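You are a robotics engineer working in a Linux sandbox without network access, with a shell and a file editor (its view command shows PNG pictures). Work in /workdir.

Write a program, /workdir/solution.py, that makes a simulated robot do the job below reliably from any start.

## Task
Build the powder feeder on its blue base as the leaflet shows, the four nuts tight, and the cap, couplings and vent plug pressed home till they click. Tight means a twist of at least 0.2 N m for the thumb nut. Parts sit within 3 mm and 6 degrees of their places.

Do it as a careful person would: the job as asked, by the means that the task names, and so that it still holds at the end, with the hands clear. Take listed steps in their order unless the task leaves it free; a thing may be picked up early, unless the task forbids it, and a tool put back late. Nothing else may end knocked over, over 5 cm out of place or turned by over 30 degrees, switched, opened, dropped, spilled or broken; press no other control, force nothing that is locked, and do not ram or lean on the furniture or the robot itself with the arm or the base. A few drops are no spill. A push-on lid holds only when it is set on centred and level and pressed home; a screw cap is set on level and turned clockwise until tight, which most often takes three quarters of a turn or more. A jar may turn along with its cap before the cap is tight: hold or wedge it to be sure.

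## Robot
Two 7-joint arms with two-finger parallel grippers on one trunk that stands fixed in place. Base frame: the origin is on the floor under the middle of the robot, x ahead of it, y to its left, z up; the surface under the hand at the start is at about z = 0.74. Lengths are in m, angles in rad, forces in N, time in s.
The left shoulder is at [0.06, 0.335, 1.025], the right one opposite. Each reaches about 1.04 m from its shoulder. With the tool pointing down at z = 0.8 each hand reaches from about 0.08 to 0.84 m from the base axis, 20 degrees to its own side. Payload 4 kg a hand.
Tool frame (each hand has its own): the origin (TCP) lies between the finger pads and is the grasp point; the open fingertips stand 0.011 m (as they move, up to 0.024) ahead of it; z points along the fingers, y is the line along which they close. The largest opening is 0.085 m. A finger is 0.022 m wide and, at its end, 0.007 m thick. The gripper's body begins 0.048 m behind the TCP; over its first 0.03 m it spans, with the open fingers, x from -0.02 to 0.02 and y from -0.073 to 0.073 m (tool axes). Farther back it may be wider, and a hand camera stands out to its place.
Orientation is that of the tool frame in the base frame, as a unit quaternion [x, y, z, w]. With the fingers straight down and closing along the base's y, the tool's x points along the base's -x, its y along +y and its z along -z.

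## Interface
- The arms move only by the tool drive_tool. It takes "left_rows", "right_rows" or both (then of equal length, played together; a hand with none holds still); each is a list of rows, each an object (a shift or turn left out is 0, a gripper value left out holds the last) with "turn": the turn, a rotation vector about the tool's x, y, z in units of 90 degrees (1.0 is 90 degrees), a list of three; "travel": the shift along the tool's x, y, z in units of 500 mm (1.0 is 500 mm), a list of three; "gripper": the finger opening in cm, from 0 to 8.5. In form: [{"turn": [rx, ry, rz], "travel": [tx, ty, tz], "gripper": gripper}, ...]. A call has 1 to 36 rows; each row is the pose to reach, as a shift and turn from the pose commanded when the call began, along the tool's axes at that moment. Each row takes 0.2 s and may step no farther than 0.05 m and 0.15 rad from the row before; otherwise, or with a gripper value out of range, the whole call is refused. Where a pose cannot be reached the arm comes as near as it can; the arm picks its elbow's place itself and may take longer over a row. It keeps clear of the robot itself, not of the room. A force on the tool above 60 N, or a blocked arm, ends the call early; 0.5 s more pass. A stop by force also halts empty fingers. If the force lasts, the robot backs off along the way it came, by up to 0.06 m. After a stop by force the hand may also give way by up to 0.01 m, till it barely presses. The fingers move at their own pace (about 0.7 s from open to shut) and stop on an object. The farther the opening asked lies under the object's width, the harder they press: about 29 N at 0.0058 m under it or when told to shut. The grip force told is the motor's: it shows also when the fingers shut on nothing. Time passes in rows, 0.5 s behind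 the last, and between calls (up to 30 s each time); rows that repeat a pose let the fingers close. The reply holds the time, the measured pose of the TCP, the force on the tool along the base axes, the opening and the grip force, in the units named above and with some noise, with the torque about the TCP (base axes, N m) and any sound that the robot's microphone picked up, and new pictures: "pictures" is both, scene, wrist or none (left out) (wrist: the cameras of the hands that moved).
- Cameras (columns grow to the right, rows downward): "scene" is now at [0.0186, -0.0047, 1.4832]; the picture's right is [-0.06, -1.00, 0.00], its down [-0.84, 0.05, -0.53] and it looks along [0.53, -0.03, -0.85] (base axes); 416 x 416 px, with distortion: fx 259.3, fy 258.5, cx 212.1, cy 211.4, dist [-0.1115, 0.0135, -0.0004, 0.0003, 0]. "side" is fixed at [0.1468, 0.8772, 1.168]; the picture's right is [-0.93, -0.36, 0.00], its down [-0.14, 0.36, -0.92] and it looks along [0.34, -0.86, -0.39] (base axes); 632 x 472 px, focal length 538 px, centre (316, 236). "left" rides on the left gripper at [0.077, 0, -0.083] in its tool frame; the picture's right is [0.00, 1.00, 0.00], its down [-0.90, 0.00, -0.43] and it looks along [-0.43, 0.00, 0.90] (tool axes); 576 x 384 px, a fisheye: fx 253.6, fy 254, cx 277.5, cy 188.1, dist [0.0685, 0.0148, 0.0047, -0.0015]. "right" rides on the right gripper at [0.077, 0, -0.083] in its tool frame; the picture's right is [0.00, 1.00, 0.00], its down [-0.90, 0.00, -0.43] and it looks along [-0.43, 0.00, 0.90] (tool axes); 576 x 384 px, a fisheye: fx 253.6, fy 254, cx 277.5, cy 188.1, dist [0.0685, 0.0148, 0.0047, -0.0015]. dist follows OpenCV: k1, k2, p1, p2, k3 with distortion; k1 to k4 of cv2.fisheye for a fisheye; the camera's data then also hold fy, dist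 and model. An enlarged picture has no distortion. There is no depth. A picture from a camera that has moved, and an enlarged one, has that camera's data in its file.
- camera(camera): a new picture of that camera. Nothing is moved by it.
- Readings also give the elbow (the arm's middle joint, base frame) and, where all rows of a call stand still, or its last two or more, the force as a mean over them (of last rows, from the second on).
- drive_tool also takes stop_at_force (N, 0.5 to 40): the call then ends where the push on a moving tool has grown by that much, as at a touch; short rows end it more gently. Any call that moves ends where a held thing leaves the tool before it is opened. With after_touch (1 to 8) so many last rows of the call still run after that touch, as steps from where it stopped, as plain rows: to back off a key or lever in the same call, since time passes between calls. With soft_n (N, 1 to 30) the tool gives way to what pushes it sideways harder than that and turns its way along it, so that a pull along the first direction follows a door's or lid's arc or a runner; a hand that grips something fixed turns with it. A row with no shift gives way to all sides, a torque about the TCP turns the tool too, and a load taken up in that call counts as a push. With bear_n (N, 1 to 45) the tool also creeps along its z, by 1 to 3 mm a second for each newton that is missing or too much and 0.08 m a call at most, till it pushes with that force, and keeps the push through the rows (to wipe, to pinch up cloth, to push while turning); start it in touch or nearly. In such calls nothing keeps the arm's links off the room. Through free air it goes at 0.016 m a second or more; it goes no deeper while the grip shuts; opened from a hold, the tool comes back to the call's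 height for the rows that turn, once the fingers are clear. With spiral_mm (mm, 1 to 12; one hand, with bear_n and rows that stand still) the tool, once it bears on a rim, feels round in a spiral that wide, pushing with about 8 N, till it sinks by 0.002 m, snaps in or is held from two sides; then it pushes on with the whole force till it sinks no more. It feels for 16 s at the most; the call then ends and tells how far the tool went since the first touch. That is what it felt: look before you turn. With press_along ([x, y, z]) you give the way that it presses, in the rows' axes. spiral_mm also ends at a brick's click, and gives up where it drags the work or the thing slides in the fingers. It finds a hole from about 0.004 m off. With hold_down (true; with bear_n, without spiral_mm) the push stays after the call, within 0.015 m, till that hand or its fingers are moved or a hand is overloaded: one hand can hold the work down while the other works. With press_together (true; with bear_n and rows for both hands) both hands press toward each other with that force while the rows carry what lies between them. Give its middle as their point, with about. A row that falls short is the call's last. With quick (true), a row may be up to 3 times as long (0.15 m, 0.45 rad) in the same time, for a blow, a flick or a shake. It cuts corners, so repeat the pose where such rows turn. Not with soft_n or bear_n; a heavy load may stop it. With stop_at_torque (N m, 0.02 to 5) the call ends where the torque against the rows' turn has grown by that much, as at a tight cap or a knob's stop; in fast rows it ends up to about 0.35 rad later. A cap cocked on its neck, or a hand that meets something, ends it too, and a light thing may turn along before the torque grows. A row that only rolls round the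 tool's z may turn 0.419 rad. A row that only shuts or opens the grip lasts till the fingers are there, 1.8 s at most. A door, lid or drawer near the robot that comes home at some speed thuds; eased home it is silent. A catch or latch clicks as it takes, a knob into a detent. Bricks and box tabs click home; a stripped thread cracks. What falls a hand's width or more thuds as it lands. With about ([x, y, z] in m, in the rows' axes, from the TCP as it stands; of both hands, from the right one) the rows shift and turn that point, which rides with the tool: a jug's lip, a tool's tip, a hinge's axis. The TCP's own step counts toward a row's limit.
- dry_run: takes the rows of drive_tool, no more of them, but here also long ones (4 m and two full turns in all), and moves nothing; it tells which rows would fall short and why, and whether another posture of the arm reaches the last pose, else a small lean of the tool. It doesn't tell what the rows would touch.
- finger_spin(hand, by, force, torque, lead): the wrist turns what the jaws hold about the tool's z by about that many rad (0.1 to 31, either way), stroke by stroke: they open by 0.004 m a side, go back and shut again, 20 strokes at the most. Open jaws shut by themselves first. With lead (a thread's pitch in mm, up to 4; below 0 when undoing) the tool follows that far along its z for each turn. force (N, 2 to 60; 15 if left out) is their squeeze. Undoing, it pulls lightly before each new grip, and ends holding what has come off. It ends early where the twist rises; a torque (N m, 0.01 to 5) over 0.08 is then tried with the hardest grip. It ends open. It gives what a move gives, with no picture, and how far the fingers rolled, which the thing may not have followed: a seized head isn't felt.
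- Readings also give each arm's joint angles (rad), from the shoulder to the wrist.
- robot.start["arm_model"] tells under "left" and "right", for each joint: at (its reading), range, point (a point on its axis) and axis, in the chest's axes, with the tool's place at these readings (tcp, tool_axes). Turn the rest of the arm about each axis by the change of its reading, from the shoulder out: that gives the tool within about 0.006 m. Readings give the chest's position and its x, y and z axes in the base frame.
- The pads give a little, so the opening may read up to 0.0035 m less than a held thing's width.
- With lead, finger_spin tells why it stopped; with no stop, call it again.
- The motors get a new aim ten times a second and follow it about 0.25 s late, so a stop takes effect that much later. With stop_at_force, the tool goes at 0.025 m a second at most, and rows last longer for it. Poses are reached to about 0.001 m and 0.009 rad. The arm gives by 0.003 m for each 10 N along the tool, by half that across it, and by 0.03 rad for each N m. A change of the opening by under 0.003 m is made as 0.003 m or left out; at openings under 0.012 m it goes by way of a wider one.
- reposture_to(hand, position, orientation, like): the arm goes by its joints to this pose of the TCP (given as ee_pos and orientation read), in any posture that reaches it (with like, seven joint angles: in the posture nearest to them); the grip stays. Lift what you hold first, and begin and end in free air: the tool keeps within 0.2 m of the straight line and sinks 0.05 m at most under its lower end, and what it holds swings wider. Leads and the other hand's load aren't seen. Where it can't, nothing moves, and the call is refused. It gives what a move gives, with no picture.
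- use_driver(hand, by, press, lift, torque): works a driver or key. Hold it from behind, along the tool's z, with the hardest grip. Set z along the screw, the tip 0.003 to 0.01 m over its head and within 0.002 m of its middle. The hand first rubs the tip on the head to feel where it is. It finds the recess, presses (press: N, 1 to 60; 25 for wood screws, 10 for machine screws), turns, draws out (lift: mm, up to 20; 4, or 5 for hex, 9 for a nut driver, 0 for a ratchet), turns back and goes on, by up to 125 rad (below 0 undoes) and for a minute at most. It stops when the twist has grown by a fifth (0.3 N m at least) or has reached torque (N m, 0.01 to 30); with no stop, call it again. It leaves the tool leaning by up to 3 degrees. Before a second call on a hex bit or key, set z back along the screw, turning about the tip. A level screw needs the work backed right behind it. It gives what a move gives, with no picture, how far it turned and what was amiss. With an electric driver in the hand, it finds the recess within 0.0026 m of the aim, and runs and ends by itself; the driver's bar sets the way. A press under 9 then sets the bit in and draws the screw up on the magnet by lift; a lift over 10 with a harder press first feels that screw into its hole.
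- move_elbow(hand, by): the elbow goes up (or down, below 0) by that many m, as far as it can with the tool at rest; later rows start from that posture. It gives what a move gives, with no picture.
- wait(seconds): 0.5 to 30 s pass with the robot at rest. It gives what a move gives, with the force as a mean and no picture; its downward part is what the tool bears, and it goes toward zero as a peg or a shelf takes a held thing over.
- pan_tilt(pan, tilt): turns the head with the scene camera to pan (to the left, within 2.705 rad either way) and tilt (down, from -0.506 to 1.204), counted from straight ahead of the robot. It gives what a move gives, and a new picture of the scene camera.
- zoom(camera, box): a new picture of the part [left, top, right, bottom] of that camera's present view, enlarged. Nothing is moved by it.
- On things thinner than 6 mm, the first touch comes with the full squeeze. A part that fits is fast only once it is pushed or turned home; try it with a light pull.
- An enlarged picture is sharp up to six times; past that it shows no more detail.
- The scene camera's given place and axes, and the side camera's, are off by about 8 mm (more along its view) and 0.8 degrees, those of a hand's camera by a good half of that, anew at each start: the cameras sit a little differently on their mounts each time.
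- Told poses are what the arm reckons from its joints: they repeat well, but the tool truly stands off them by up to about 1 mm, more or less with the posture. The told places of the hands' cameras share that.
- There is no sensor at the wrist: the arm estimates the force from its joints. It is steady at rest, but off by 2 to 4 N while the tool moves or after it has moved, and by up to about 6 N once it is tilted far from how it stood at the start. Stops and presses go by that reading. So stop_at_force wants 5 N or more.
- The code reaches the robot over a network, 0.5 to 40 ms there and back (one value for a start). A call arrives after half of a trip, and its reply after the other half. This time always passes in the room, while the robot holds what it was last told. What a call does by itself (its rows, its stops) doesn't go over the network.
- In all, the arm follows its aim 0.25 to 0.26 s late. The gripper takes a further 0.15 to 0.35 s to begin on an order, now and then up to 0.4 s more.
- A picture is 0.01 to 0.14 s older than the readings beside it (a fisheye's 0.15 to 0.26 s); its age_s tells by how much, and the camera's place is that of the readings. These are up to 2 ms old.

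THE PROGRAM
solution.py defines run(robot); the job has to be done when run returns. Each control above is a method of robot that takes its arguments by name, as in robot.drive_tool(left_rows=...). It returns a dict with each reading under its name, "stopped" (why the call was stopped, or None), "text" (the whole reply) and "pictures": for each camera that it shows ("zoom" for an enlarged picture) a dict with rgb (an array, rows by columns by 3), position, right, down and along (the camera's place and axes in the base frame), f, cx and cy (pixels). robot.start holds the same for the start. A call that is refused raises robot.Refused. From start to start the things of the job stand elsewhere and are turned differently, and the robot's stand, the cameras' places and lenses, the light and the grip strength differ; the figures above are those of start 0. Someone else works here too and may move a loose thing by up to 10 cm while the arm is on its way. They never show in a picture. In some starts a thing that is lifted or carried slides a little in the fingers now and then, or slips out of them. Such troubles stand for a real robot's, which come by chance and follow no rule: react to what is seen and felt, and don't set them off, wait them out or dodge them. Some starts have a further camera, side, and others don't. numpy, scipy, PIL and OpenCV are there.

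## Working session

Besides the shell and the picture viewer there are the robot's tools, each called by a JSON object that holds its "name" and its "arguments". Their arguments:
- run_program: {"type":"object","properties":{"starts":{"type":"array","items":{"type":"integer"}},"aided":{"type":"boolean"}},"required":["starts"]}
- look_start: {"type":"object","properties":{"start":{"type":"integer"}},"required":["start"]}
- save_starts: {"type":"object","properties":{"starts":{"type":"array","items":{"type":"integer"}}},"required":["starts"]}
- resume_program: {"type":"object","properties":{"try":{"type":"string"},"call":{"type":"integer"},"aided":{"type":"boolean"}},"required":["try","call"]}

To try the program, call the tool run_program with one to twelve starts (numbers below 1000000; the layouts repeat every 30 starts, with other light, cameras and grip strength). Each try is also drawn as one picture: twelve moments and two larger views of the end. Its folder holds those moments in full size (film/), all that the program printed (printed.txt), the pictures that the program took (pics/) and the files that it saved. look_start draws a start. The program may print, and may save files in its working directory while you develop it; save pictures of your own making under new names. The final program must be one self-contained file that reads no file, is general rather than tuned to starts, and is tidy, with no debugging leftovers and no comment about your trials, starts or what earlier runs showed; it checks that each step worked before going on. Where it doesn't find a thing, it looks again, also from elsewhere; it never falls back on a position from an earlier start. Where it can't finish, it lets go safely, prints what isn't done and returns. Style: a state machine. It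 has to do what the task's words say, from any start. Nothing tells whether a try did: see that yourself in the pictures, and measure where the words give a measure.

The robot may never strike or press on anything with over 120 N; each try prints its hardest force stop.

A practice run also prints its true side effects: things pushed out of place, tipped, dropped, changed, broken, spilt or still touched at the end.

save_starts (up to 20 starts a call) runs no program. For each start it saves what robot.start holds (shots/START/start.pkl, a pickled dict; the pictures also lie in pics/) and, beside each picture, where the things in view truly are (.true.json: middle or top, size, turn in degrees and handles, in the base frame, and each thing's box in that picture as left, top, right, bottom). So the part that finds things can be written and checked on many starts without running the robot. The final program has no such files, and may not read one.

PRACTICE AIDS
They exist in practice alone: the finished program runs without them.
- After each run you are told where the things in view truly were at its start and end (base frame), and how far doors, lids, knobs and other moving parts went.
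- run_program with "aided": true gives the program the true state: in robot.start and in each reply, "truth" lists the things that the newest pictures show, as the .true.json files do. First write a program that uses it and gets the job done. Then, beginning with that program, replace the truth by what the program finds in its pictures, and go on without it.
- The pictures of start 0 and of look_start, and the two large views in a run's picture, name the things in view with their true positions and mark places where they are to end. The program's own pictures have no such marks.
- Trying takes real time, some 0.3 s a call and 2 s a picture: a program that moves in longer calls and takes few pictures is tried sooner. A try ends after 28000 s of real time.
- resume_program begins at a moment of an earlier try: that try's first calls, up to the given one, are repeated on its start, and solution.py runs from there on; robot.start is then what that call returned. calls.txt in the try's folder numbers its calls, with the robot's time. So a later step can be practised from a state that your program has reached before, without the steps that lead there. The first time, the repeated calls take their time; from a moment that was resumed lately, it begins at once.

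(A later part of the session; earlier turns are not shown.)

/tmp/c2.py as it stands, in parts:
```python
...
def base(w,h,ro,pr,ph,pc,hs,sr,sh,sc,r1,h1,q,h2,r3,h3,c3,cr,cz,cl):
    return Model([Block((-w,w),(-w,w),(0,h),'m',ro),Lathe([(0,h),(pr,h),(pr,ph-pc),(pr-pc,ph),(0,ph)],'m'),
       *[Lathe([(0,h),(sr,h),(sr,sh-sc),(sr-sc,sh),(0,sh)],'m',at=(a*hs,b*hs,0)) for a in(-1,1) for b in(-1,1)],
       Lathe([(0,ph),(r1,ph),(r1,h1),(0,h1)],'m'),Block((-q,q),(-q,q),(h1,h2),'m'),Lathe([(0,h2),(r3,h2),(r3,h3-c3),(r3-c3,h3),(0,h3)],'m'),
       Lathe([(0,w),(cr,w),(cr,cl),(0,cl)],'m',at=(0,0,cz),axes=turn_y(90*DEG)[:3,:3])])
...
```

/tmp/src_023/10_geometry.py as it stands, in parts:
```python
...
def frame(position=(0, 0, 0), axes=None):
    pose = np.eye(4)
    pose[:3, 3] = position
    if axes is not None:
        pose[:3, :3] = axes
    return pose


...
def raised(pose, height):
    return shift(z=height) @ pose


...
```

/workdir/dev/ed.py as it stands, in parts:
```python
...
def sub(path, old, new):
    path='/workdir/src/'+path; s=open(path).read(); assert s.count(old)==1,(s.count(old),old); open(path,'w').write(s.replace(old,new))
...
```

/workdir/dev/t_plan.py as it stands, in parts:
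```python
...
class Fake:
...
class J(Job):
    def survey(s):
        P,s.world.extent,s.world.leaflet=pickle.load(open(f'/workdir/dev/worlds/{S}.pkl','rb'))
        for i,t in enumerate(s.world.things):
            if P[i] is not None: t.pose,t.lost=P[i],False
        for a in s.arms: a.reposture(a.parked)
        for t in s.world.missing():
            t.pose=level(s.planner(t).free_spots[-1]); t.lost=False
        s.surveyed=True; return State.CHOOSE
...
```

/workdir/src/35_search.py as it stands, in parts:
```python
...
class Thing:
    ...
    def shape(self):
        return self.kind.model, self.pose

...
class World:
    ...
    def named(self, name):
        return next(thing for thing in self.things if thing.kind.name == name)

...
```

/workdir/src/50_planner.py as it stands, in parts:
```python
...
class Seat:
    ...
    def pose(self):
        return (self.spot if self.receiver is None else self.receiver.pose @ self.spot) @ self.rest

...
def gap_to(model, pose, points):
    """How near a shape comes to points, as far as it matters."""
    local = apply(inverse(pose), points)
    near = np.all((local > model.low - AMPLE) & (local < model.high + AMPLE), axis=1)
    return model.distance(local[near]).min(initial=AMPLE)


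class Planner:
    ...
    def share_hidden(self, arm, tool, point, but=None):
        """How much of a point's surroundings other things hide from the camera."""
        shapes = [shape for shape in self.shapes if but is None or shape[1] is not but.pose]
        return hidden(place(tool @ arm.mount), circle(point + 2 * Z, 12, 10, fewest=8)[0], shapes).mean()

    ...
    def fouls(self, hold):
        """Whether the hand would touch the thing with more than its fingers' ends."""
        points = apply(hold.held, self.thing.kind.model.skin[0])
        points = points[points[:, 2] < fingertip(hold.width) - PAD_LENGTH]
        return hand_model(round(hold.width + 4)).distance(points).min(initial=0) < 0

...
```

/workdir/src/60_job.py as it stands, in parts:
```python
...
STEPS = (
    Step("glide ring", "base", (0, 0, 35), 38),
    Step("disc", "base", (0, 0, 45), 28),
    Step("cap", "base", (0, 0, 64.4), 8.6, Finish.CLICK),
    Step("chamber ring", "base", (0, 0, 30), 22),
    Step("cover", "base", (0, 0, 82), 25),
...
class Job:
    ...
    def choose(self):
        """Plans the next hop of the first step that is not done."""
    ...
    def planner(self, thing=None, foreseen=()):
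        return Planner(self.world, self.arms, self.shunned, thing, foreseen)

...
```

```bash
cd /workdir && cat src/35_search.py
```

```text
# ---------------------------------------------------------------------------
# Finding things on the table
# ---------------------------------------------------------------------------

CELL = 3.0
GROUND = np.stack(np.meshgrid(np.arange(90, 1200, CELL), np.arange(-870, 960, CELL), TABLE_Z,
                              indexing="ij"), -1)[:, :, 0].astype(np.float32)
PLAUSIBLE, LIKELY, CERTAIN = 0.38, 0.52, 0.7


def peaks(values, gap, least):
    """Indices of the local maxima of a map, gap cells apart at least."""
    size = 2 * int(gap) + 1
    tops = (values >= cv2.dilate(values, np.ones((size, size), np.uint8))) & (values > least)
    return [tuple(index) for index in np.argwhere(tops)]


def within(points, extent, margin=0.0):
    """Which points lie over the table, given its least and greatest x and y."""
    return np.all((points[..., :2] > extent[0] - margin) & (points[..., :2] < extent[1] + margin), axis=-1)


def overlap(a, b):
    """Whether two shapes, (model, pose) pairs, would lie well inside each other."""
    (small, small_pose), (large, large_pose) = sorted((a, b), key=lambda shape: shape[0].radius)
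    relative = inverse(large_pose) @ small_pose
    if np.linalg.norm(apply(relative, small.middle) - large.middle) > small.radius + large.radius:
        return False
    return np.mean(large.distance(apply(relative, small.skin[0])) < -2.5) > 0.3


@dataclass(eq=False)
class Find:
    """A pose at which a station seems to show a thing, and how well, from 0 to 1."""

    kind: Kind
    pose: np.ndarray
    station: "Station"
    score: float

    @property
    def middle(self):
        return apply(self.pose, self.kind.model.middle)

    def claims(self, other):
        """Whether this find takes up the pixels that the other one rests on."""
        behind = other.station.along_sight(apply(other.pose, other.kind.model.skin[0]), 0.0)
        covered = hidden(other.station.eye, behind, [(self.kind.model, self.pose)])
        gap = np.linalg.norm(self.middle - other.middle)
        return covered.mean() > 0.4 or gap < 0.6 * min(self.kind.model.radius, other.kind.model.radius)


def best_find(finds):
    return max(finds, key=lambda find: find.score)


class Sketches:
    """How a kind of thing looks from above in all its turns about its middle: points on its edges and its skin."""

    STEP, EDGE_POINTS, SKIN_POINTS = 18, 64, 16

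    def __init__(self, kind):
        model, eye, rows = kind.model, 400 * Z, []
        for lean in np.arange(0, 181, self.STEP) * DEG:
            spins = round(360 / self.STEP * math.sin(lean) / kind.turns) if kind.turns else 1
            for spin in np.linspace(0, 2 * math.pi / max(kind.turns, 1), max(spins, 1), endpoint=False):
                pose = turn_y(lean) @ turn_z(spin) @ frame(-model.middle)
                points, along, _ = model.edges(apply(inverse(pose), eye), model.radius / 20)
                edges, skin = (np.flatnonzero(~hidden(eye, apply(pose, local), [(model, pose)]))
                               for local in (points, model.skin[0]))
                cells = np.column_stack([apply(pose, points[edges])[:, :2] // (model.radius / 10),
                                         edge_bins(along[edges] @ pose[:2, :3].T)])
                edges = edges[np.sort(np.unique(cells, axis=0, return_index=True)[1])]
                length = len(edges)
                edges, skin = (seen[np.linspace(0, len(seen) - 1, count).astype(int)]
                               for seen, count in ((edges, self.EDGE_POINTS), (skin, self.SKIN_POINTS)))
                for roll in np.arange(0, 360, self.STEP) * DEG:
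                    rolled = turn_z(roll) @ pose
                    rows.append((rolled, apply(rolled, points[edges]), apply(rolled, (points + along)[edges]),
                                 apply(rolled, model.skin[0][skin]), length))
        self.poses, self.edges, self.beyond, self.skin, self.lengths = map(np.array, zip(*rows))


sketches_of = functools.lru_cache(maxsize=3)(Sketches)


class Station:
    """The views from one place."""

    def __init__(self, views):
        self.views, self.eye, self.outlines = views, views[0].eye, {}

    def ground(self):
        """Which cells of the table's plane the views show, and their tints."""
        seen, tints = np.zeros(GROUND.shape[:2], bool), np.zeros((*GROUND.shape[:2], 4), np.float32)
        for view in self.views:
            shown = view.shows(GROUND.reshape(-1, 3)).reshape(seen.shape)
            tints[shown] = view.tint_at(GROUND[shown])
            seen |= shown
        return seen, tints

    def paint_map(self, paint, area=True):
        seen, tints = self.ground
        found = np.zeros(seen.shape, np.float32)
        found[seen & area] = likeness(tints[seen & area], paint)
        return found

    def along_sight(self, points, z):
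        """Where the sight lines through the points are at the height z."""
        return self.eye + (points - self.eye) * (z - self.eye[2]) / (points[..., 2:] - self.eye[2])

    def floor_behind(self, point, known):
        """The height at which the sight lines around a point of the table first meet something."""
        rays = point + lattice(50, 25) - self.eye
        hits = [solid.hit(apply(inverse(pose), self.eye), rays @ pose[:3, :3]).min()
                for model, pose in known for solid in model.solids]
        return self.eye[2] + min([1.0, *hits]) * rays[0, 2]

    def views_of(self, point, radius=0.0):
        return [view for view in self.views if view.contains(view.project(point), -radius * view.scale(point))]

    def share_shown(self, model, pose, known):
        points = apply(pose, model.skin[0][::3])
        return float(np.any([view.shows(points, known) for view in self.views], axis=0).mean())

    def outline(self, view, model, pose):
        """The outline of a known thing."""
        key = view, model, pose.tobytes()
        if key not in self.outlines:
            self.outlines[key] = Outline(view, model, pose)
        return self.outlines[key]

    def own_matches(self, view, model, pose, known):
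        """How well a thing's outline lies on edges of a view. Those of known things count for nothing."""
        outline, middle = Outline(view, model, pose, known), apply(pose, model.middle)
        own = np.ones(len(outline), bool)
        for other, where in known:
            centre = apply(where, other.middle)
            if np.linalg.norm(self.along_sight(middle, centre[2]) - centre) < model.radius + other.radius:
                own &= ~outline.runs_along(self.outline(view, other, where))
        return outline.matches()[own] if 2 * own.sum() > len(own) else outline.matches() * own

    def judge(self, kind, pose, known):
        model = kind.model
        shown = self.share_shown(model, pose, known)
        if shown < 0.3 or any(overlap((model, pose), shape) for shape in known):
            return Find(kind, pose, self, 0.0)
        views = self.views_of(apply(pose, model.middle), model.radius)
        colour = min(1, 0.2 + 1.3 * paint_match(model, pose, views, known))
        edges = mean_of([self.own_matches(view, model, pose, known) for view in views])
        usual = 1.0 if pose[2, 2] > -0.9 else 0.9
        return Find(kind, pose, self, edges * colour * min(1, 0.4 + shown) * usual)

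    def best_of(self, kind, poses, known, reach, keep=1):
        """Shifts and fits the poses, and gives the likeliest one."""
        model = kind.model
        views = self.views_of(apply(poses[0], model.middle), 0.7 * model.radius)
        step = np.clip(model.radius / 14, 1.2, 6)
        grid = lattice(reach, step)
        scores = scan(model, poses, views, grid, step, known)
        fitted = [polish(model, frame(grid[scores[k].argmax()]) @ poses[k], views, (step, step, 0, 0, 0, 0.1),
                         known, reaches=(1.5 * step, 0.8 * step, 1.0, 0.5))
                  for k in np.argsort(-scores.max(1))[:keep]]
        return best_find([self.judge(kind, pose, known) for pose in fitted])

    def follow(self, kind, point, floor, known):
        """The best of the ways in which a thing may rest on the sight line through a point."""
        finds = []
        for rest in kind.rests:
            spot = self.along_sight(point, floor + apply(rest, kind.model.middle)[2]) * [1, 1, 0] + floor * Z
            span = 360 if abs(rest[2, 2]) < 0.99 else 360 // kind.turns if kind.turns else 1
            yaws = np.arange(0, span, 6 if kind.model.radius > 80 else 12) * DEG
            finds.append(self.best_of(kind, [level(spot, yaw) @ rest for yaw in yaws], known,
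                                      0.45 * kind.model.radius + 3, keep=2))
            if finds[-1].score > CERTAIN:
                break
        return best_find(finds)

    def unexplained(self, view, kind, known, extent, cell):
        """Maps, in cells of so many pixels, of a kind's paint and of the edges that nothing known accounts for."""
        pixels = np.dstack(np.meshgrid(*[np.arange(2, size, 4) for size in view.size]))
        points = view.on_level(pixels.reshape(-1, 2), TABLE_Z)
        open_table = view.shows(points, [shape for shape in known if shape[0] is LEAFLET]) & within(points, extent)
        mask = cv2.erode(open_table.reshape(pixels.shape[:2]).astype(np.uint8), np.ones((7, 7), np.uint8))
        weight, angle = view.ridges
        weight = weight * (weight > 50) * cv2.resize(mask, tuple(view.size))
        for shape in known:
            outline = self.outline(view, *shape)
            for u, v in outline.uv.astype(int).tolist():
                cv2.circle(weight, (u, v), round(2 + outline.scale), 0, -1)
        paint = cv2.resize(255 * likeness(view.tints - view.wood, kind.paint, True), tuple(view.size))
        maps = np.array([*edge_maps(weight, angle, max(round(0.7 * cell), 1)), paint], np.uint8)
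        return maps[:, cell // 2::cell, cell // 2::cell]

    def glimpses(self, view, kind, known, extent):
        """Scores and rough poses, at any lean and height, of the best matches in each ninth of a view."""
        model, sketches = kind.model, sketches_of(kind)
        cell = max(round(np.clip(model.radius / 10, 1.5, 7) * view.scale(view.on_level(view.size / 2, TABLE_Z))), 2)
        half = math.ceil(view.size[0] / 6 / cell)
        maps = np.pad(self.unexplained(view, kind, known, extent, cell), [(0, 0), *[(2 * half, 2 * half)] * 2])
        windows = np.lib.stride_tricks.sliding_window_view(maps, (2 * half + 1,) * 2, axis=(1, 2))

        def mean(layers, pixels):
            u, v = np.clip(pixels // cell + half, 0, np.array(windows.shape[2:0:-1]) - 1).astype(int).T
            return sum((windows[index] for index in zip(layers.T, v, u)), np.uint16(0)) / np.float32(255 * len(u))

        for centre in view.size * (lattice(1, 1)[:, :2] + 1.5) / 3:
            point = view.on_level(centre, TABLE_Z)
            if not within(point, extent, 50):
                continue
            top = self.floor_behind(point, known) + 0.5 * model.radius
            for z in np.arange(TABLE_Z + 0.5 * model.radius, top + 20, 0.1 * (self.eye[2] - TABLE_Z)):
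                facing = frame(self.along_sight(point, z)) @ swing(Z, self.eye - point)
                rows = np.flatnonzero(kind.tippy | (180 in kind.leans) | ((facing @ sketches.poses)[:, 2, 2] > -0.2))
                edges, beyond, skin = (view.project(apply(facing, points[rows]))
                                       for points in (sketches.edges, sketches.beyond, sketches.skin))
                scores = (mean(edge_bins(beyond - edges), edges) * sketches.lengths[rows, None, None] ** 0.5
                          * (0.3 + mean(np.full(skin.shape[:2], EDGE_BINS), skin))).reshape(len(rows), -1)
                for k in np.argsort(-scores.max(1))[:2]:
                    pixel = centre + cell * (np.array(divmod(scores[k].argmax(), 2 * half + 1))[::-1] - half)
                    middle = view.on_level(pixel, z)
                    if within(middle, extent):
                        yield scores[k].max(), frame(middle) @ swing(Z, self.eye - middle) @ sketches.poses[rows[k]]

    def tumble(self, kind, known, extent):
        """Finds of a kind at any lean and height; as it usually rests, if that fits no worse."""
        glimpses = sorted((glimpse for view in self.views for glimpse in self.glimpses(view, kind, known, extent)),
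                          key=lambda glimpse: -glimpse[0])
        finds = []
        for _, pose in glimpses:
            middle = apply(pose, kind.model.middle)
            near = [find for find in finds if np.linalg.norm(self.along_sight(middle, find.middle[2]) - find.middle)
                    < 0.5 * kind.model.radius]
            if len(finds) < 10 and len(near) < 5 and all(find.score < CERTAIN for find in finds):
                finds.append(self.settle(kind, pose, known))
        if not finds or best_find(finds).score < PLAUSIBLE:
            return []
        find = best_find(finds)
        floor = apply(find.pose, kind.model.corners)[:, 2].min()
        return [best_find([find, self.follow(kind, find.middle, floor if floor > TABLE_Z + 6 else TABLE_Z, known)])]

    def settle(self, kind, pose, known):
        """Fits a rough pose in all six freedoms. One that hangs in the air counts less."""
        model, middle = kind.model, apply(pose, kind.model.middle)
        views, step = self.views_of(middle, 0.7 * model.radius), np.clip(model.radius / 24, 0.8, 3)
        axes = swing(Z, self.eye - middle)[:3, :3]
        turns = lattice((7, 7, 7 * bool(kind.turns)), 7, pose[:3, :3].T) * DEG
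        poses = [frame(middle) @ turn(vector) @ frame(-middle) @ pose for vector in turns]
        grid = lattice(3.5, 1, axes.T * [[step], [step], [0.02 * np.linalg.norm(self.eye - middle)]])
        scores = scan(model, poses, views, grid, step, known)
        best, nudge = np.unravel_index(scores.argmax(), scores.shape)
        pose = polish(model, frame(grid[nudge]) @ poses[best], views, (step, step, 8, 0.1, 0.1, 0.1), known,
                      reaches=(2 * step, 1.5 * step, step, 1.0, 0.7, 0.5), axes=axes)
        points = apply(pose, model.skin[0])
        gap = min([points[:, 2].min() - TABLE_Z,
                   *(other.distance(apply(inverse(where), points)).min() for other, where in known)])
        find = self.judge(kind, pose, known)
        return replace(find, score=0.93 * find.score / (1 + (gap / 18) ** 4))


def table_extent(stations):
    """The table top's least and greatest x and y."""
    wood = np.max([station.paint_map("wood") for station in stations], axis=0) > 0.5
    labels, _ = ndimage.label(ndimage.binary_opening(wood, iterations=2))
    wood = labels == np.bincount(labels[labels > 0]).argmax()
    rows, columns = (np.flatnonzero(count > 0.2 * count.max()) for count in (wood.sum(1), wood.sum(0)))
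    return GROUND[rows[0], columns[0], :2], GROUND[rows[-1], columns[-1], :2]


def find_leaflet(stations):
    """The leaflet's pose, from the straight line on which its paper meets the table."""
    count = np.sum([station.ground[0] for station in stations], axis=0).astype(np.float32)
    wood, white, grey = (sum(station.paint_map(paint) for station in stations) / np.maximum(count, 1)
                         for paint in ("wood", "white", "metal"))
    paper, seen = np.maximum(white, grey), np.minimum(count, 1)
    offsets = np.stack(np.meshgrid(*[np.arange(-255, 256, CELL)] * 2, 0, indexing="ij"), -1)[:, :, 0]

    def mean(values, area):
        total, shown = (cv2.filter2D(image, -1, area / area.sum(), borderType=cv2.BORDER_CONSTANT)
                        for image in (values, seen))
        return total / np.maximum(shown, 0.5)

    best, found = 0.4, None
    for yaw in np.arange(-21, 21.1, 1.5) * DEG:
        behind, aside = offsets @ bearing(yaw), np.abs(offsets @ bearing(yaw + 90 * DEG)) - LEAFLET_WIDTH / 2
        score = (mean(paper, (aside < 0) & (np.abs(behind - 8) < 8))
                 * mean(wood, (aside < 0) & (np.abs(behind + 8) < 8))
                 * mean(paper, (aside < 0) & (np.abs(behind - 80) < 60))
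                 * (0.2 + mean(wood, (np.abs(aside - 20) < 15) & (np.abs(behind - 8) < 8))))
        if score.max() > best:
            best, spot = score.max(), GROUND[np.unravel_index(score.argmax(), score.shape)]
            found = level(spot, yaw) @ turn_y(LEAFLET_LEAN)
    return found


class Search:
    """Finds things in the views of some stations, among the shapes that are known."""

    def __init__(self, stations, known, extent):
        self.stations, self.known, self.extent = stations, [], extent
        self.bare = {station: station.ground[0] & within(GROUND, extent) for station in stations}
        for shape in known:
            self.explain(shape)

    def explain(self, shape):
        self.known.append(shape)
        for station, bare in self.bare.items():
            bare[bare] = ~hidden(station.eye, GROUND[bare], [shape])

    def clues(self, kind, station):
        """Strength and place, on the table's plane, of what might be such a thing."""
        radius = kind.model.radius
        blobs = cv2.GaussianBlur(station.paint_map(kind.paint, self.bare[station]), (0, 0), 0.4 * radius / CELL)
        found = [(blobs[index], GROUND[index]) for index in peaks(blobs, 0.5 * radius / CELL, 0.1)]
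        if kind.paint == "clear":
            found += [clue for view in station.views for clue in self.rim_clues(kind, station, view)]
        return found

    @staticmethod
    def rim_clues(kind, station, view):
        """Clues from edges alone, for an upright thing that has hardly any colour."""
        middle = view.on_level(view.size / 2, TABLE_Z)
        grid = lattice(0.55 * view.size[0] / view.scale(middle), CELL)
        side = math.isqrt(len(grid))
        scores = scan(kind.model, [level(middle)], [view], grid, CELL).astype(np.float32).reshape(side, side)
        middles = (middle + kind.model.middle + grid).reshape(side, side, 3)
        return [(3 * scores[index], station.along_sight(middles[index], TABLE_Z))
                for index in peaks(scores, 0.7 * kind.model.radius / CELL, 0.15)]

    def second_opinion(self, find):
        """The find with its score averaged over all the stations that show its place."""
        scores, weights = [], []
        for station in self.stations:
            shown = station.share_shown(find.kind.model, find.pose, self.known)
            if station is find.station or shown > 0.6:
                seen = find if station is find.station else station.best_of(find.kind, [find.pose], self.known, 5)
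                scores.append(seen.score)
                weights.append(shown ** 2 + 0.01)
        return replace(find, score=float(np.average(scores, weights=weights)))

    def right_way_round(self, find):
        """The find in that quarter turn in which its marks are seen."""
        model = find.kind.model
        marks = CONNECTOR if model is BASE else model

        def evidence(pose):
            others = [(model, pose), *self.known]
            seen = [station.views_of(place(pose), model.radius) for station in self.stations]
            return sum(support(marks, pose, views, others) * paint_match(marks, pose, views, others) for views in seen)

        pose = max((find.pose @ turn_z(k * 90 * DEG) for k in range(4)), key=evidence)
        return find.station.judge(find.kind, pose, self.known)

    def candidates(self, kind, thorough, places=(), wanted=1, floor=TABLE_Z):
        """Finds of one kind: at the given places, at the clues and, if thorough, in any pose at all."""
        finds = [station.best_of(kind, [pose], self.known, 3)
                 for pose in places for station in self.stations if station.views_of(place(pose))]
        clues = [(strength * unit(station.eye - point)[2], station, point)
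                 for station in self.stations for strength, point in self.clues(kind, station)]
        tries = 0
        for _, station, point in sorted(clues, key=lambda clue: -clue[0]):
            good = [find.middle for find in finds if find.score > CERTAIN]
            if len(good) >= wanted or tries >= 12 + 2 * wanted:
                break
            if all(np.linalg.norm(station.along_sight(point, middle[2]) - middle) > kind.model.radius
                   for middle in good):
                finds.append(station.follow(kind, point, floor, self.known))
                tries += 1
        if thorough and sum(find.score > CERTAIN and self.is_new(find) for find in finds) < wanted:
            finds += [find for station in self.stations for find in station.tumble(kind, self.known, self.extent)]
        if finds and kind.turns == 1:
            finds = [self.right_way_round(best_find(finds))]
        return [self.second_opinion(find) for find in finds if find.score > PLAUSIBLE and self.is_new(find)]

    def is_new(self, find):
        """Whether a find is more than a second sight of a known thing."""
        return all(np.linalg.norm(apply(pose, model.middle) - find.middle) > 1.4 * model.radius
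                   for model, pose in self.known if model is find.kind.model)


# ---------------------------------------------------------------------------
# What is known of the table
# ---------------------------------------------------------------------------


@dataclass(eq=False)
class Thing:
    """A thing, where it was last seen and from where. The fitted ones are built on the base."""

    kind: Kind
    pose: np.ndarray = None
    eye: np.ndarray = None
    lost: bool = True
    held: bool = False
    fitted: bool = False
    thread_left: float = 0.0

    @property
    def shape(self):
        return self.kind.model, self.pose

    @property
    def middle(self):
        return apply(self.pose, self.kind.model.middle)

    @property
    def heights(self):
        """Its lowest and its highest z."""
        z = apply(self.pose, self.kind.model.corners)[:, 2]
        return z.min(), z.max()

    @property
    def sight(self):
        """The shift that takes it 1 mm higher on the line along which it was seen."""
        return (self.eye - self.middle) / (self.eye - self.middle)[2]

    @property
    def upright(self):
        return self.pose[2, 2] > 0.9

    @property
    def yaw_play(self):
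        """How far a fit may turn it about the vertical; not at all where that would not show."""
        return 0.05 if self.kind.turns or abs(self.pose[2, 2]) < 0.9 else 0.0

    @property
    def loose(self):
        return bool(self.kind.grips) and not (self.lost or self.held or self.fitted)


class World:
    def __init__(self):
        self.things = [Thing(kind) for kind in KINDS.values() for _ in range(4 if kind.name == "nut" else 1)]
        self.rack, self.base, self.cover = self.named("rack"), self.named("base"), self.named("cover")
        self.base.fitted = True
        self.leaflet, self.mirages = None, []
        self.extent = GROUND[0, 0, :2], GROUND[-1, -1, :2]

    @property
    def feeder(self):
        """The widest part of the feeder, by which the whole is told."""
        return self.cover if self.cover.fitted else self.base

    def named(self, name):
        return next(thing for thing in self.things if thing.kind.name == name)

    @property
    def table(self):
        """The cells of the table's plane that the table takes up."""
        return within(GROUND, self.extent)

    def tokens(self):
        """The things that can be told by their looks."""
        return [thing for thing in self.things if not thing.held and (thing is self.feeder or not thing.fitted)]

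    def missing(self):
        return [thing for thing in self.tokens() if thing.lost]

    def shapes(self, *but):
        found = [thing.shape for thing in self.things if not (thing.lost or thing.held or thing in but)]
        return found if self.leaflet is None else [*found, (LEAFLET, self.leaflet)]

    def joined(self, thing):
        return [other for other in self.things if other is thing or other.fitted and thing.fitted]

    def found(self, thing, pose):
        """Takes a new pose of a thing; what is built on the base moves as one."""
        change = np.eye(4) if thing.pose is None else pose @ inverse(thing.pose)
        for other in self.joined(thing):
            other.pose, other.lost = pose if other is thing else change @ other.pose, False

    def lose(self, thing):
        for other in self.joined(thing):
            other.lost = True

    def doubt(self, thing):
        """Takes a thing for lost, and asks for more proof before finding it in the same place again."""
        self.mirages.append((thing.kind, thing.middle))
        self.lose(thing)

    def burden(self, thing):
        """A loose thing that lies on top of this one, or None."""
        return next((other for other in self.things if other.loose and other is not thing
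                     and other.heights[0] > thing.middle[2]
                     and np.linalg.norm((other.middle - thing.middle)[:2]) < thing.kind.model.radius), None)

    def fitted_at(self, kind, pose):
        return next((thing for thing in self.things if thing.kind is kind and thing.fitted
                     and np.linalg.norm(place(thing.pose) - place(pose)) < 20), None)

    def sockets(self, kind):
        return [] if self.rack.lost else [self.rack.pose @ socket for socket in kind.sockets]

    def likely_places(self, kind):
        return self.sockets(kind) + [thing.pose for thing in self.missing()
                                     if thing.kind is kind and thing.pose is not None]

    def review(self, station):
        """Takes those things for lost that a station should show well and does not."""
        for thing in self.tokens():
            if not thing.lost and station.share_shown(*thing.shape, self.shapes(*self.joined(thing))) > 0.9:
                if station.best_of(thing.kind, [thing.pose], self.shapes(thing), 5).score < 0.6 * PLAUSIBLE:
                    self.lose(thing)

    def find_missing(self, stations, least, thorough=False):
        """Looks for the large things in turn, for the small ones together, and last for those under others."""
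        search = Search(stations, self.shapes(), self.extent)
        for thing in self.missing():
            if thing.kind.model.radius > 45:
                floor = thing.pose[2, 3] if thing is self.cover and thing.fitted else TABLE_Z
                loose = bool(thing.kind.grips) and not thing.fitted
                self.assign(search, search.candidates(thing.kind, thorough and loose, floor=floor), least)
        kinds = [thing.kind for thing in self.missing() if thing.kind.model.radius <= 45]
        self.assign(search, [find for kind in dict.fromkeys(kinds) for find in
                             search.candidates(kind, thorough, self.likely_places(kind), kinds.count(kind))], least)
        for top in self.things:
            if top.loose and not top.upright:
                self.find_beneath(top, search, least)

    def find_beneath(self, top, search, least):
        """Tries whether a lying thing rests on a missing flat one, and so is higher than it seemed."""
        for kind in dict.fromkeys(thing.kind for thing in self.missing() if thing.kind.flat):
            lifted = replace(top, pose=frame((TABLE_Z + kind.model.high[2] - top.heights[0]) * top.sight) @ top.pose)
            under, known = level((*lifted.middle[:2], TABLE_Z)), [*self.shapes(top), lifted.shape]
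            finds = [station.best_of(kind, [under], known, 0.8 * kind.model.radius)
                     for station in search.stations if station.views_of(place(under))]
            if any(find.score > least and search.is_new(find) for find in finds):
                top.pose = lifted.pose
                return self.assign(search, [best_find(finds)], least)

    def assign(self, search, finds, least):
        taken = []
        for find in sorted(finds, key=lambda find: -find.score):
            thing = next((thing for thing in self.missing() if thing.kind is find.kind), None)
            doubt = sum(0.1 for kind, middle in self.mirages
                        if kind is find.kind and np.linalg.norm(middle - find.middle) < 8)
            if thing and find.score > least + doubt and not any(other.claims(find) for other in taken):
                self.found(thing, find.pose)
                thing.eye = find.station.eye
                taken.append(find)
                search.explain(thing.shape)
```

```bash
cd /workdir && cat > /tmp/ring.py <<'EOF'
exec(open('/workdir/dev/t_plan.py').read().split('VERB=sys.argv')[0])
VERB=True
for S in map(int,sys.argv[1:]):
    JOB=J(Fake()); JOB.survey(); JOB.unchecked=[]; w=JOB.world
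    for st in STEPS[:3]:
        t=w.named(st.part); t.pose=w.base.pose@frame(st.spot); t.fitted=True
    JOB.steps=list(STEPS[3:4]); t0=time.time(); JOB.choose(); h=JOB.hop; pl=JOB.planner(h.thing)
    print(S,'cpu %.1f'%(time.time()-t0),'blind take',pl.share_hidden(h.arm,raised(h.take,25),h.thing.middle),'put',pl.share_hidden(h.arm,raised(h.put,25),h.seat.mouth,h.seat.receiver),'fouls',pl.fouls(h.hold))
EOF
python /tmp/ring.py 1 2 3 5 11
```

```text
  chamber ring    l SET          c7.1 hc0.0 w5 | d625 t0 s0.00 room 25 | d612 t0 s0.00 room 16
1 cpu 22.2 blind take 0.0 put 1.0 fouls False
  chamber ring    l SET          c7.1 hc0.0 w5 | d572 t0 s0.00 room 25 | d534 t0 s0.00 room 16
2 cpu 25.0 blind take 0.0 put 1.0 fouls False
  chamber ring    l SET          c7.1 hc0.0 w5 | d609 t0 s0.00 room 25 | d623 t0 s0.00 room 16
3 cpu 26.7 blind take 0.0 put 1.0 fouls False
  chamber ring    l SET          c7.1 hc0.0 w5 | d653 t0 s0.00 room 25 | d603 t0 s0.00 room 16
5 cpu 21.3 blind take 0.0 put 1.0 fouls False
  chamber ring    l SET          c7.1 hc0.0 w5 | d527 t0 s0.03 room 25 | d624 t0 s0.00 room 16
11 cpu 31.9 blind take 0.0 put 1.0 fouls False
```

```bash
cd /workdir && cat src/40_arm.py | head -260
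```

```text
# ---------------------------------------------------------------------------
# Arms
# ---------------------------------------------------------------------------

DOWN = frame(axes=np.diag([-1.0, 1.0, -1.0]))
UPPER_ARM, FOREARM, ARM_RADIUS = 420.8, 314.5, 50.0
NEAREST, FARTHEST = 265.0, 731.0
ROW_SHIFT, ROW_TURN, ROWS_PER_CALL = 36.0, 0.13, 34
TOUCH = 10.0
SWIVEL, LAST_ROLL = 15 * DEG, 3.0


def pointing_down(position, yaw=0.0, tilt=0.0):
    """A tool pose with the camera toward the yaw; a tilt above 0 lifts the camera's side."""
    return level(position, yaw + math.pi) @ DOWN @ turn_y(tilt)


def straightened(pose, share=1.0):
    """A tool pose with that share of its lean taken out."""
    lean = rotvec(swing(pose[:3, 2], -Z))
    return frame(place(pose), (turn(share * lean) @ pose)[:3, :3])


def between(start, end, step=ROW_SHIFT, extra_roll=0.0):
    """Poses from start (left out) to end: the tool's axis swings the short way while it rolls."""
    lean = rotvec(swing(start[:3, 2], end[:3, 2]))
    roll = heading(inverse(turn(lean) @ frame(axes=start[:3, :3])) @ end) + extra_roll
    travel = place(end) - place(start)
    count = max(1, math.ceil(np.linalg.norm(travel) / step),
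                math.ceil(math.hypot(np.linalg.norm(lean), roll) / ROW_TURN))
    return [frame(place(start) + t * travel, (turn(t * lean) @ start @ turn_z(t * roll))[:3, :3])
            for t in np.arange(1, count + 1) / count]


def stepped(start, path, step):
    """A path with poses filled in, so that no shift is longer than a step."""
    return [pose for a, b in zip([start, *path], path) for pose in between(a, b, step)]


class Arm:
    """One arm with its hand and camera."""

    def __init__(self, robot, side):
        self.robot, self.side = robot, side
        self.outward = 1 if side == "left" else -1
        chest = frame(1000 * np.array(robot.start["chest position"]), np.array(robot.start["chest axes"]).T)
        self.shoulder = apply(chest, 1000 * np.array(robot.start["arm_model"][side]["point"][1]))
        self.parked = pointing_down((420, self.outward * 600, 1030), self.outward * 30 * DEG)
        self.mount, self.mount_support, self.wood = TOLD_MOUNT, 0.0, None
        self.load, self.clicked = None, False
        self.note(robot.start)
        self.aim = self.pose
        self.lens = View(robot.start["pictures"][side])
        self.camera_offset = place(self.lens.tool) - place(self.pose)

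    def note(self, reply):
        def reading(name):
            return np.array(reply[f"{self.side}_{name}"], float)

        self.pose = frame(1000 * reading("ee_pos"), Rotation.from_quat(reading("orientation")).as_matrix())
        self.opening = 1000 * float(reading("grip_width"))
        self.elbow, self.joints = 1000 * reading("elbow"), reading("joint angles")
        self.clicked |= any(sound in str(reply.get("heard")) for sound in ("snap", "click"))
        self.stopped, self.still = reply["stopped"], False

    # What the arm can do

    def to_wrist(self, pose):
        return pose[..., :3, 3] - WRIST_BEHIND * pose[..., :3, 2] - self.shoulder

    def swivel(self):
        """How far the elbow is swung outward from its highest place."""
        ahead = unit(self.to_wrist(self.pose))
        left, upper = unit(np.cross(Z, ahead)), self.elbow - self.shoulder
        return math.atan2(self.outward * left @ upper, np.cross(ahead, left) @ upper)

    def to_elbow(self, to_wrist, swivel):
        distance = np.linalg.norm(to_wrist, axis=-1, keepdims=True)
        ahead = to_wrist / distance
        along = np.clip((UPPER_ARM ** 2 - FOREARM ** 2 + distance ** 2) / (2 * distance), 0, UPPER_ARM - 0.01)
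        left = unit(np.cross(Z, ahead))
        up = np.cos(swivel) * np.cross(ahead, left) + np.sin(swivel) * self.outward * left
        return along * ahead + np.sqrt(UPPER_ARM ** 2 - along ** 2) * up

    def sweep(self, pose):
        """Points along the arm at a tool pose, for every place that the robot may pick for the elbow."""
        to_wrist = self.to_wrist(pose)
        elbows = self.to_elbow(to_wrist, np.arange(-96, 97, 12)[:, None] * DEG)
        return self.shoulder + np.vstack([*np.linspace(elbows / 2, elbows, 6), *np.linspace(elbows, to_wrist, 10)])

    def usual_joints(self, pose):
        """The joint angles, one row for each joint, that reach tool poses with the elbow in its usual place."""
        to_wrist = self.to_wrist(pose)
        elbow = self.to_elbow(to_wrist, SWIVEL)
        links = [Z, unit(elbow), unit(to_wrist - elbow), pose[..., :3, 2]]
        hinges = [Y, *(unit(np.cross(a, b)) for a, b in zip(links, links[1:])), -pose[..., :3, 1]]
        rolls = [self.outward * np.arctan2(dot(np.cross(a, b), link), dot(a, b))
                 for a, b, link in zip(hinges, hinges[1:], links)]
        bends = [np.arccos(np.clip(dot(a, b), -1, 1)) for a, b in zip(links, links[1:])]
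        return np.array([-rolls[0], bends[0], rolls[1], bends[1], rolls[2], bends[2], rolls[3]])

    @property
    def twisted(self):
        """Whether the arm has drifted far from its usual posture."""
        return (abs(self.swivel() - SWIVEL) > 35 * DEG or self.joints[1] < 0
                or abs(self.joints[0] - self.usual_joints(self.pose)[0]) > 1.4)

    def farthest_roll(self, path):
        """How far the hand's roll gets from the middle of its range on a path from here."""
        rolls = np.unwrap([self.joints[6], *self.usual_joints(np.array([self.pose, *path]))[6]])
        return np.abs(rolls[2:]).max()

    def strain(self, pose):
        """0 for easy tool poses, rising to 1 where the arm's range ends."""
        to_wrist = self.to_wrist(pose)
        distance = np.linalg.norm(to_wrist, axis=-1)
        twist, bend, roll = np.abs(self.usual_joints(pose)[4:])
        return np.max([0 * distance, 1 + (distance - FARTHEST) / 70, 1 + (NEAREST - distance) / 120,
                       (280 - np.linalg.norm(to_wrist[..., :2], axis=-1)) / 150,
                       (-self.outward * to_wrist[..., 1] - 480) / 200,
                       (twist - 1.2) / 0.9, (bend - 1.55) / 0.42, (0.85 - bend) / 0.5,
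                       (roll - 1.6) / 1.1], axis=0)

    def effort(self, pose):
        """The cost of tool poses; infinite for those out of range."""
        strain = self.strain(pose)
        return np.where(strain <= 1, 4 * strain ** 3 + 0.03 * self.usual_joints(pose)[6] ** 2, np.inf)

    def within_reach(self, pose):
        to_wrist = self.to_wrist(pose)
        distance = np.linalg.norm(to_wrist)
        return frame(to_wrist * (np.clip(distance, NEAREST, FARTHEST + 1) / distance - 1)) @ pose

    # Motion

    def miss(self, pose):
        return apart(self.pose, pose)

    def drive(self, path, opening=None, **options):
        """Runs along poses that lie one row apart. True unless a call was stopped."""
        while path:
            origin = self.pose
            if self.miss(self.aim) < 2.5:
                lag = inverse(self.pose) @ self.aim
                origin = self.pose @ frame(place(lag) / 2) @ turn(rotvec(lag) / 2)
            rows = []
            for pose in path[:ROWS_PER_CALL]:
                change = inverse(origin) @ pose
                rotation = rotvec(change)
                if np.linalg.norm(rotation) > 2.9:
                    break
                rows.append({"travel": (place(change) / 500).tolist(), "turn": (rotation / (90 * DEG)).tolist()})
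            if opening is not None:
                rows[0]["gripper"] = min(opening, WIDEST) / 10
            self.aim, path = path[len(rows) - 1], path[len(rows):]
            self.note(self.robot.drive_tool(**{f"{self.side}_rows": rows}, **options))
            if self.stopped or path and self.miss(self.aim) > 15:
                self.aim = self.pose
                return False
            if path:
                path = between(self.pose, path[0]) + path[1:]
        return True

    def move(self, pose, step=ROW_SHIFT, **options):
        return self.drive(between(self.pose, self.within_reach(pose), step), **options)

    def creep(self, pose):
        """Moves gently; False where the hand met something on the way."""
        return self.move(pose, 3.0, stop_at_force=TOUCH)

    def stay(self, rows, **options):
        self.note(self.robot.drive_tool(**{f"{self.side}_rows": rows}, **options))

    def set_opening(self, opening):
        self.stay([{"gripper": min(opening, WIDEST) / 10}])

    def press(self, force, seconds=2.4, **options):
        """Bears straight down with a force."""
        self.stay([{"travel": [0, 0, 0]}] * round(seconds / 0.2), bear_n=force,
                  press_along=(-self.pose[2, :3]).tolist(), **options)
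        self.aim = self.pose

    def spin(self, angle, **options):
        """Turns what the fingers hold, stroke by stroke; gives how far they rolled."""
        reply = self.robot.finger_spin(hand=self.side, by=float(angle), **options)
        self.note(reply)
        self.aim = self.pose
        return float(reply.get("fingers rolled", 0.0))

    def reposture(self, pose):
        """Swings by the joints to a pose, in the usual posture. False if the robot refuses that."""
        like = np.clip(self.usual_joints(pose), -LAST_ROLL, LAST_ROLL)
        try:
            self.note(self.robot.reposture_to(hand=self.side, position=(place(pose) / 1000).tolist(), like=like.tolist(),
                                              orientation=Rotation.from_matrix(pose[:3, :3]).as_quat().tolist()))
        except self.robot.Refused:
            return False
        self.aim = self.pose
        return True

    # Sight

    def look(self, point, radius, past_load=True):
        """A list with an enlarged picture of a ball around a point; empty if the camera does not face it."""
        if not self.still:
            self.note(self.robot.wait(seconds=0.5))
            self.still = True
        local = apply(inverse(self.pose @ self.mount), point)
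        middle = self.lens.image_of(local)
        if local[2] < 20 or not self.lens.contains(middle, -20):
            return []
        half = np.clip(self.lens.focal[0] * math.atan2(radius, np.linalg.norm(local)), 44, 150)
        middle = np.clip(middle, half, self.lens.size - half)
        box = np.concatenate([middle - half, middle + half]).round().astype(int).tolist()
        picture = dict(self.robot.zoom(camera=self.side, box=box)["pictures"]["zoom"])
        self.camera_offset += 0.3 * (place(View(picture).tool) - place(self.pose) - self.camera_offset)
        picture["position"] = np.array(picture["position"]) - self.camera_offset / 1000
        riders = [(gripper(self.opening), np.eye(4)), *([self.load] if self.load and past_load else [])]
        return [View(picture, self.mount, riders, self.wood)]

    def calibrate(self):
        """Finds how the camera sits on the hand from pictures of the finger pads, and keeps the best fit."""
        shots = []
        for opening in (50, 28, WIDEST):
            self.set_opening(opening)
            view, = self.look(apply(self.pose, Z * (fingertip(opening) - 20)), opening / 2 + 22)
            view.riders = []
            view.set_mount(TOLD_MOUNT)
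            shots.append((view, Model([PadEdges(self.opening)])))
        view, pads = shots[0]
        grid = lattice(10, 1, (X, Y, Z))
        found = grid[scan(pads, [view.tool], [view], grid, 1.2).argmax()]
        mount = frame(-found @ view.tool[:3, :3]) @ TOLD_MOUNT
        spread, total = np.array([5, 5, 5, 0.015, 0.015, 0.015]), np.zeros(6)
        for reach in (2, 1.5, 1, 0.7, 0.5, 0.4, 0.3):
            rows, offsets, weights = [], [], []
            for view, pads in shots:
                view.set_mount(mount)
                outline = Outline(view, pads, view.tool)
                pixels = max(reach * outline.scale, 1.5)
                offset, weight = outline.offsets(pixels)
                axes = np.kron(np.eye(2), view.tool[:3, :3]) * spread
                rows.append(-outline.slopes(view.eye) @ axes / pixels)
                offsets.append(offset / pixels)
                weights.append(weight)
            change = robust_step(np.vstack(rows), np.concatenate(offsets), np.concatenate(weights), total)
            total += change
            mount = moved(mount, change * spread)
        fit = min(support(pads, view.tool, [view]) for view, pads in shots)
        if fit > self.mount_support:
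            self.mount, self.mount_support = mount, fit
```

```bash
cd /workdir && python - <<'EOF'
exec(open('/workdir/dev/ed.py').read())
sub('50_planner.py','''        """How much of a point's surroundings other things hide from the camera."""
        shapes = [shape for shape in self.shapes if but is None or shape[1] is not but.pose]
''','''        """How much of a point's surroundings is hidden from the camera by things that are not part of them."""
        shapes = [(model, pose) for model, pose in self.shapes
                  if (but is None or pose is not but.pose) and gap_to(model, pose, point[None]) > 6]
''')
EOF
python /tmp/ring.py 1 2 11; cat dev/ed.py
```

```text
  chamber ring    l SET          c0.6 hc0.0 w5 | d600 t0 s0.00 room 25 | d639 t0 s0.00 room 16
1 cpu 2.3 blind take 0.0 put 0.25 fouls False
  chamber ring    l SET          c0.6 hc0.0 w5 | d540 t0 s0.00 room 21 | d555 t0 s0.00 room 16
2 cpu 2.2 blind take 0.0 put 0.25 fouls False
  chamber ring    l SET          c0.6 hc0.0 w5 | d516 t0 s0.07 room 25 | d587 t0 s0.00 room 16
11 cpu 3.3 blind take 0.0 put 0.25 fouls False
import re
def sub(path, old, new):
    path='/workdir/src/'+path; s=open(path).read(); assert s.count(old)==1,(s.count(old),old); open(path,'w').write(s.replace(old,new))
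def method(path,name,new,indent='    '):
    path='/workdir/src/'+path; s=open(path).read()
    m=list(re.finditer(rf'^{indent}def {name}\(.*?(?=^{indent}(def |@|# )|^\S|\Z)',s,re.S|re.M)); assert len(m)==1,(name,len(m)); m=m[0]
    tail=m[0][len(m[0].rstrip('\n')):]
    open(path,'w').write(s[:m.start()]+new.strip('\n')+tail+s[m.end():])
```

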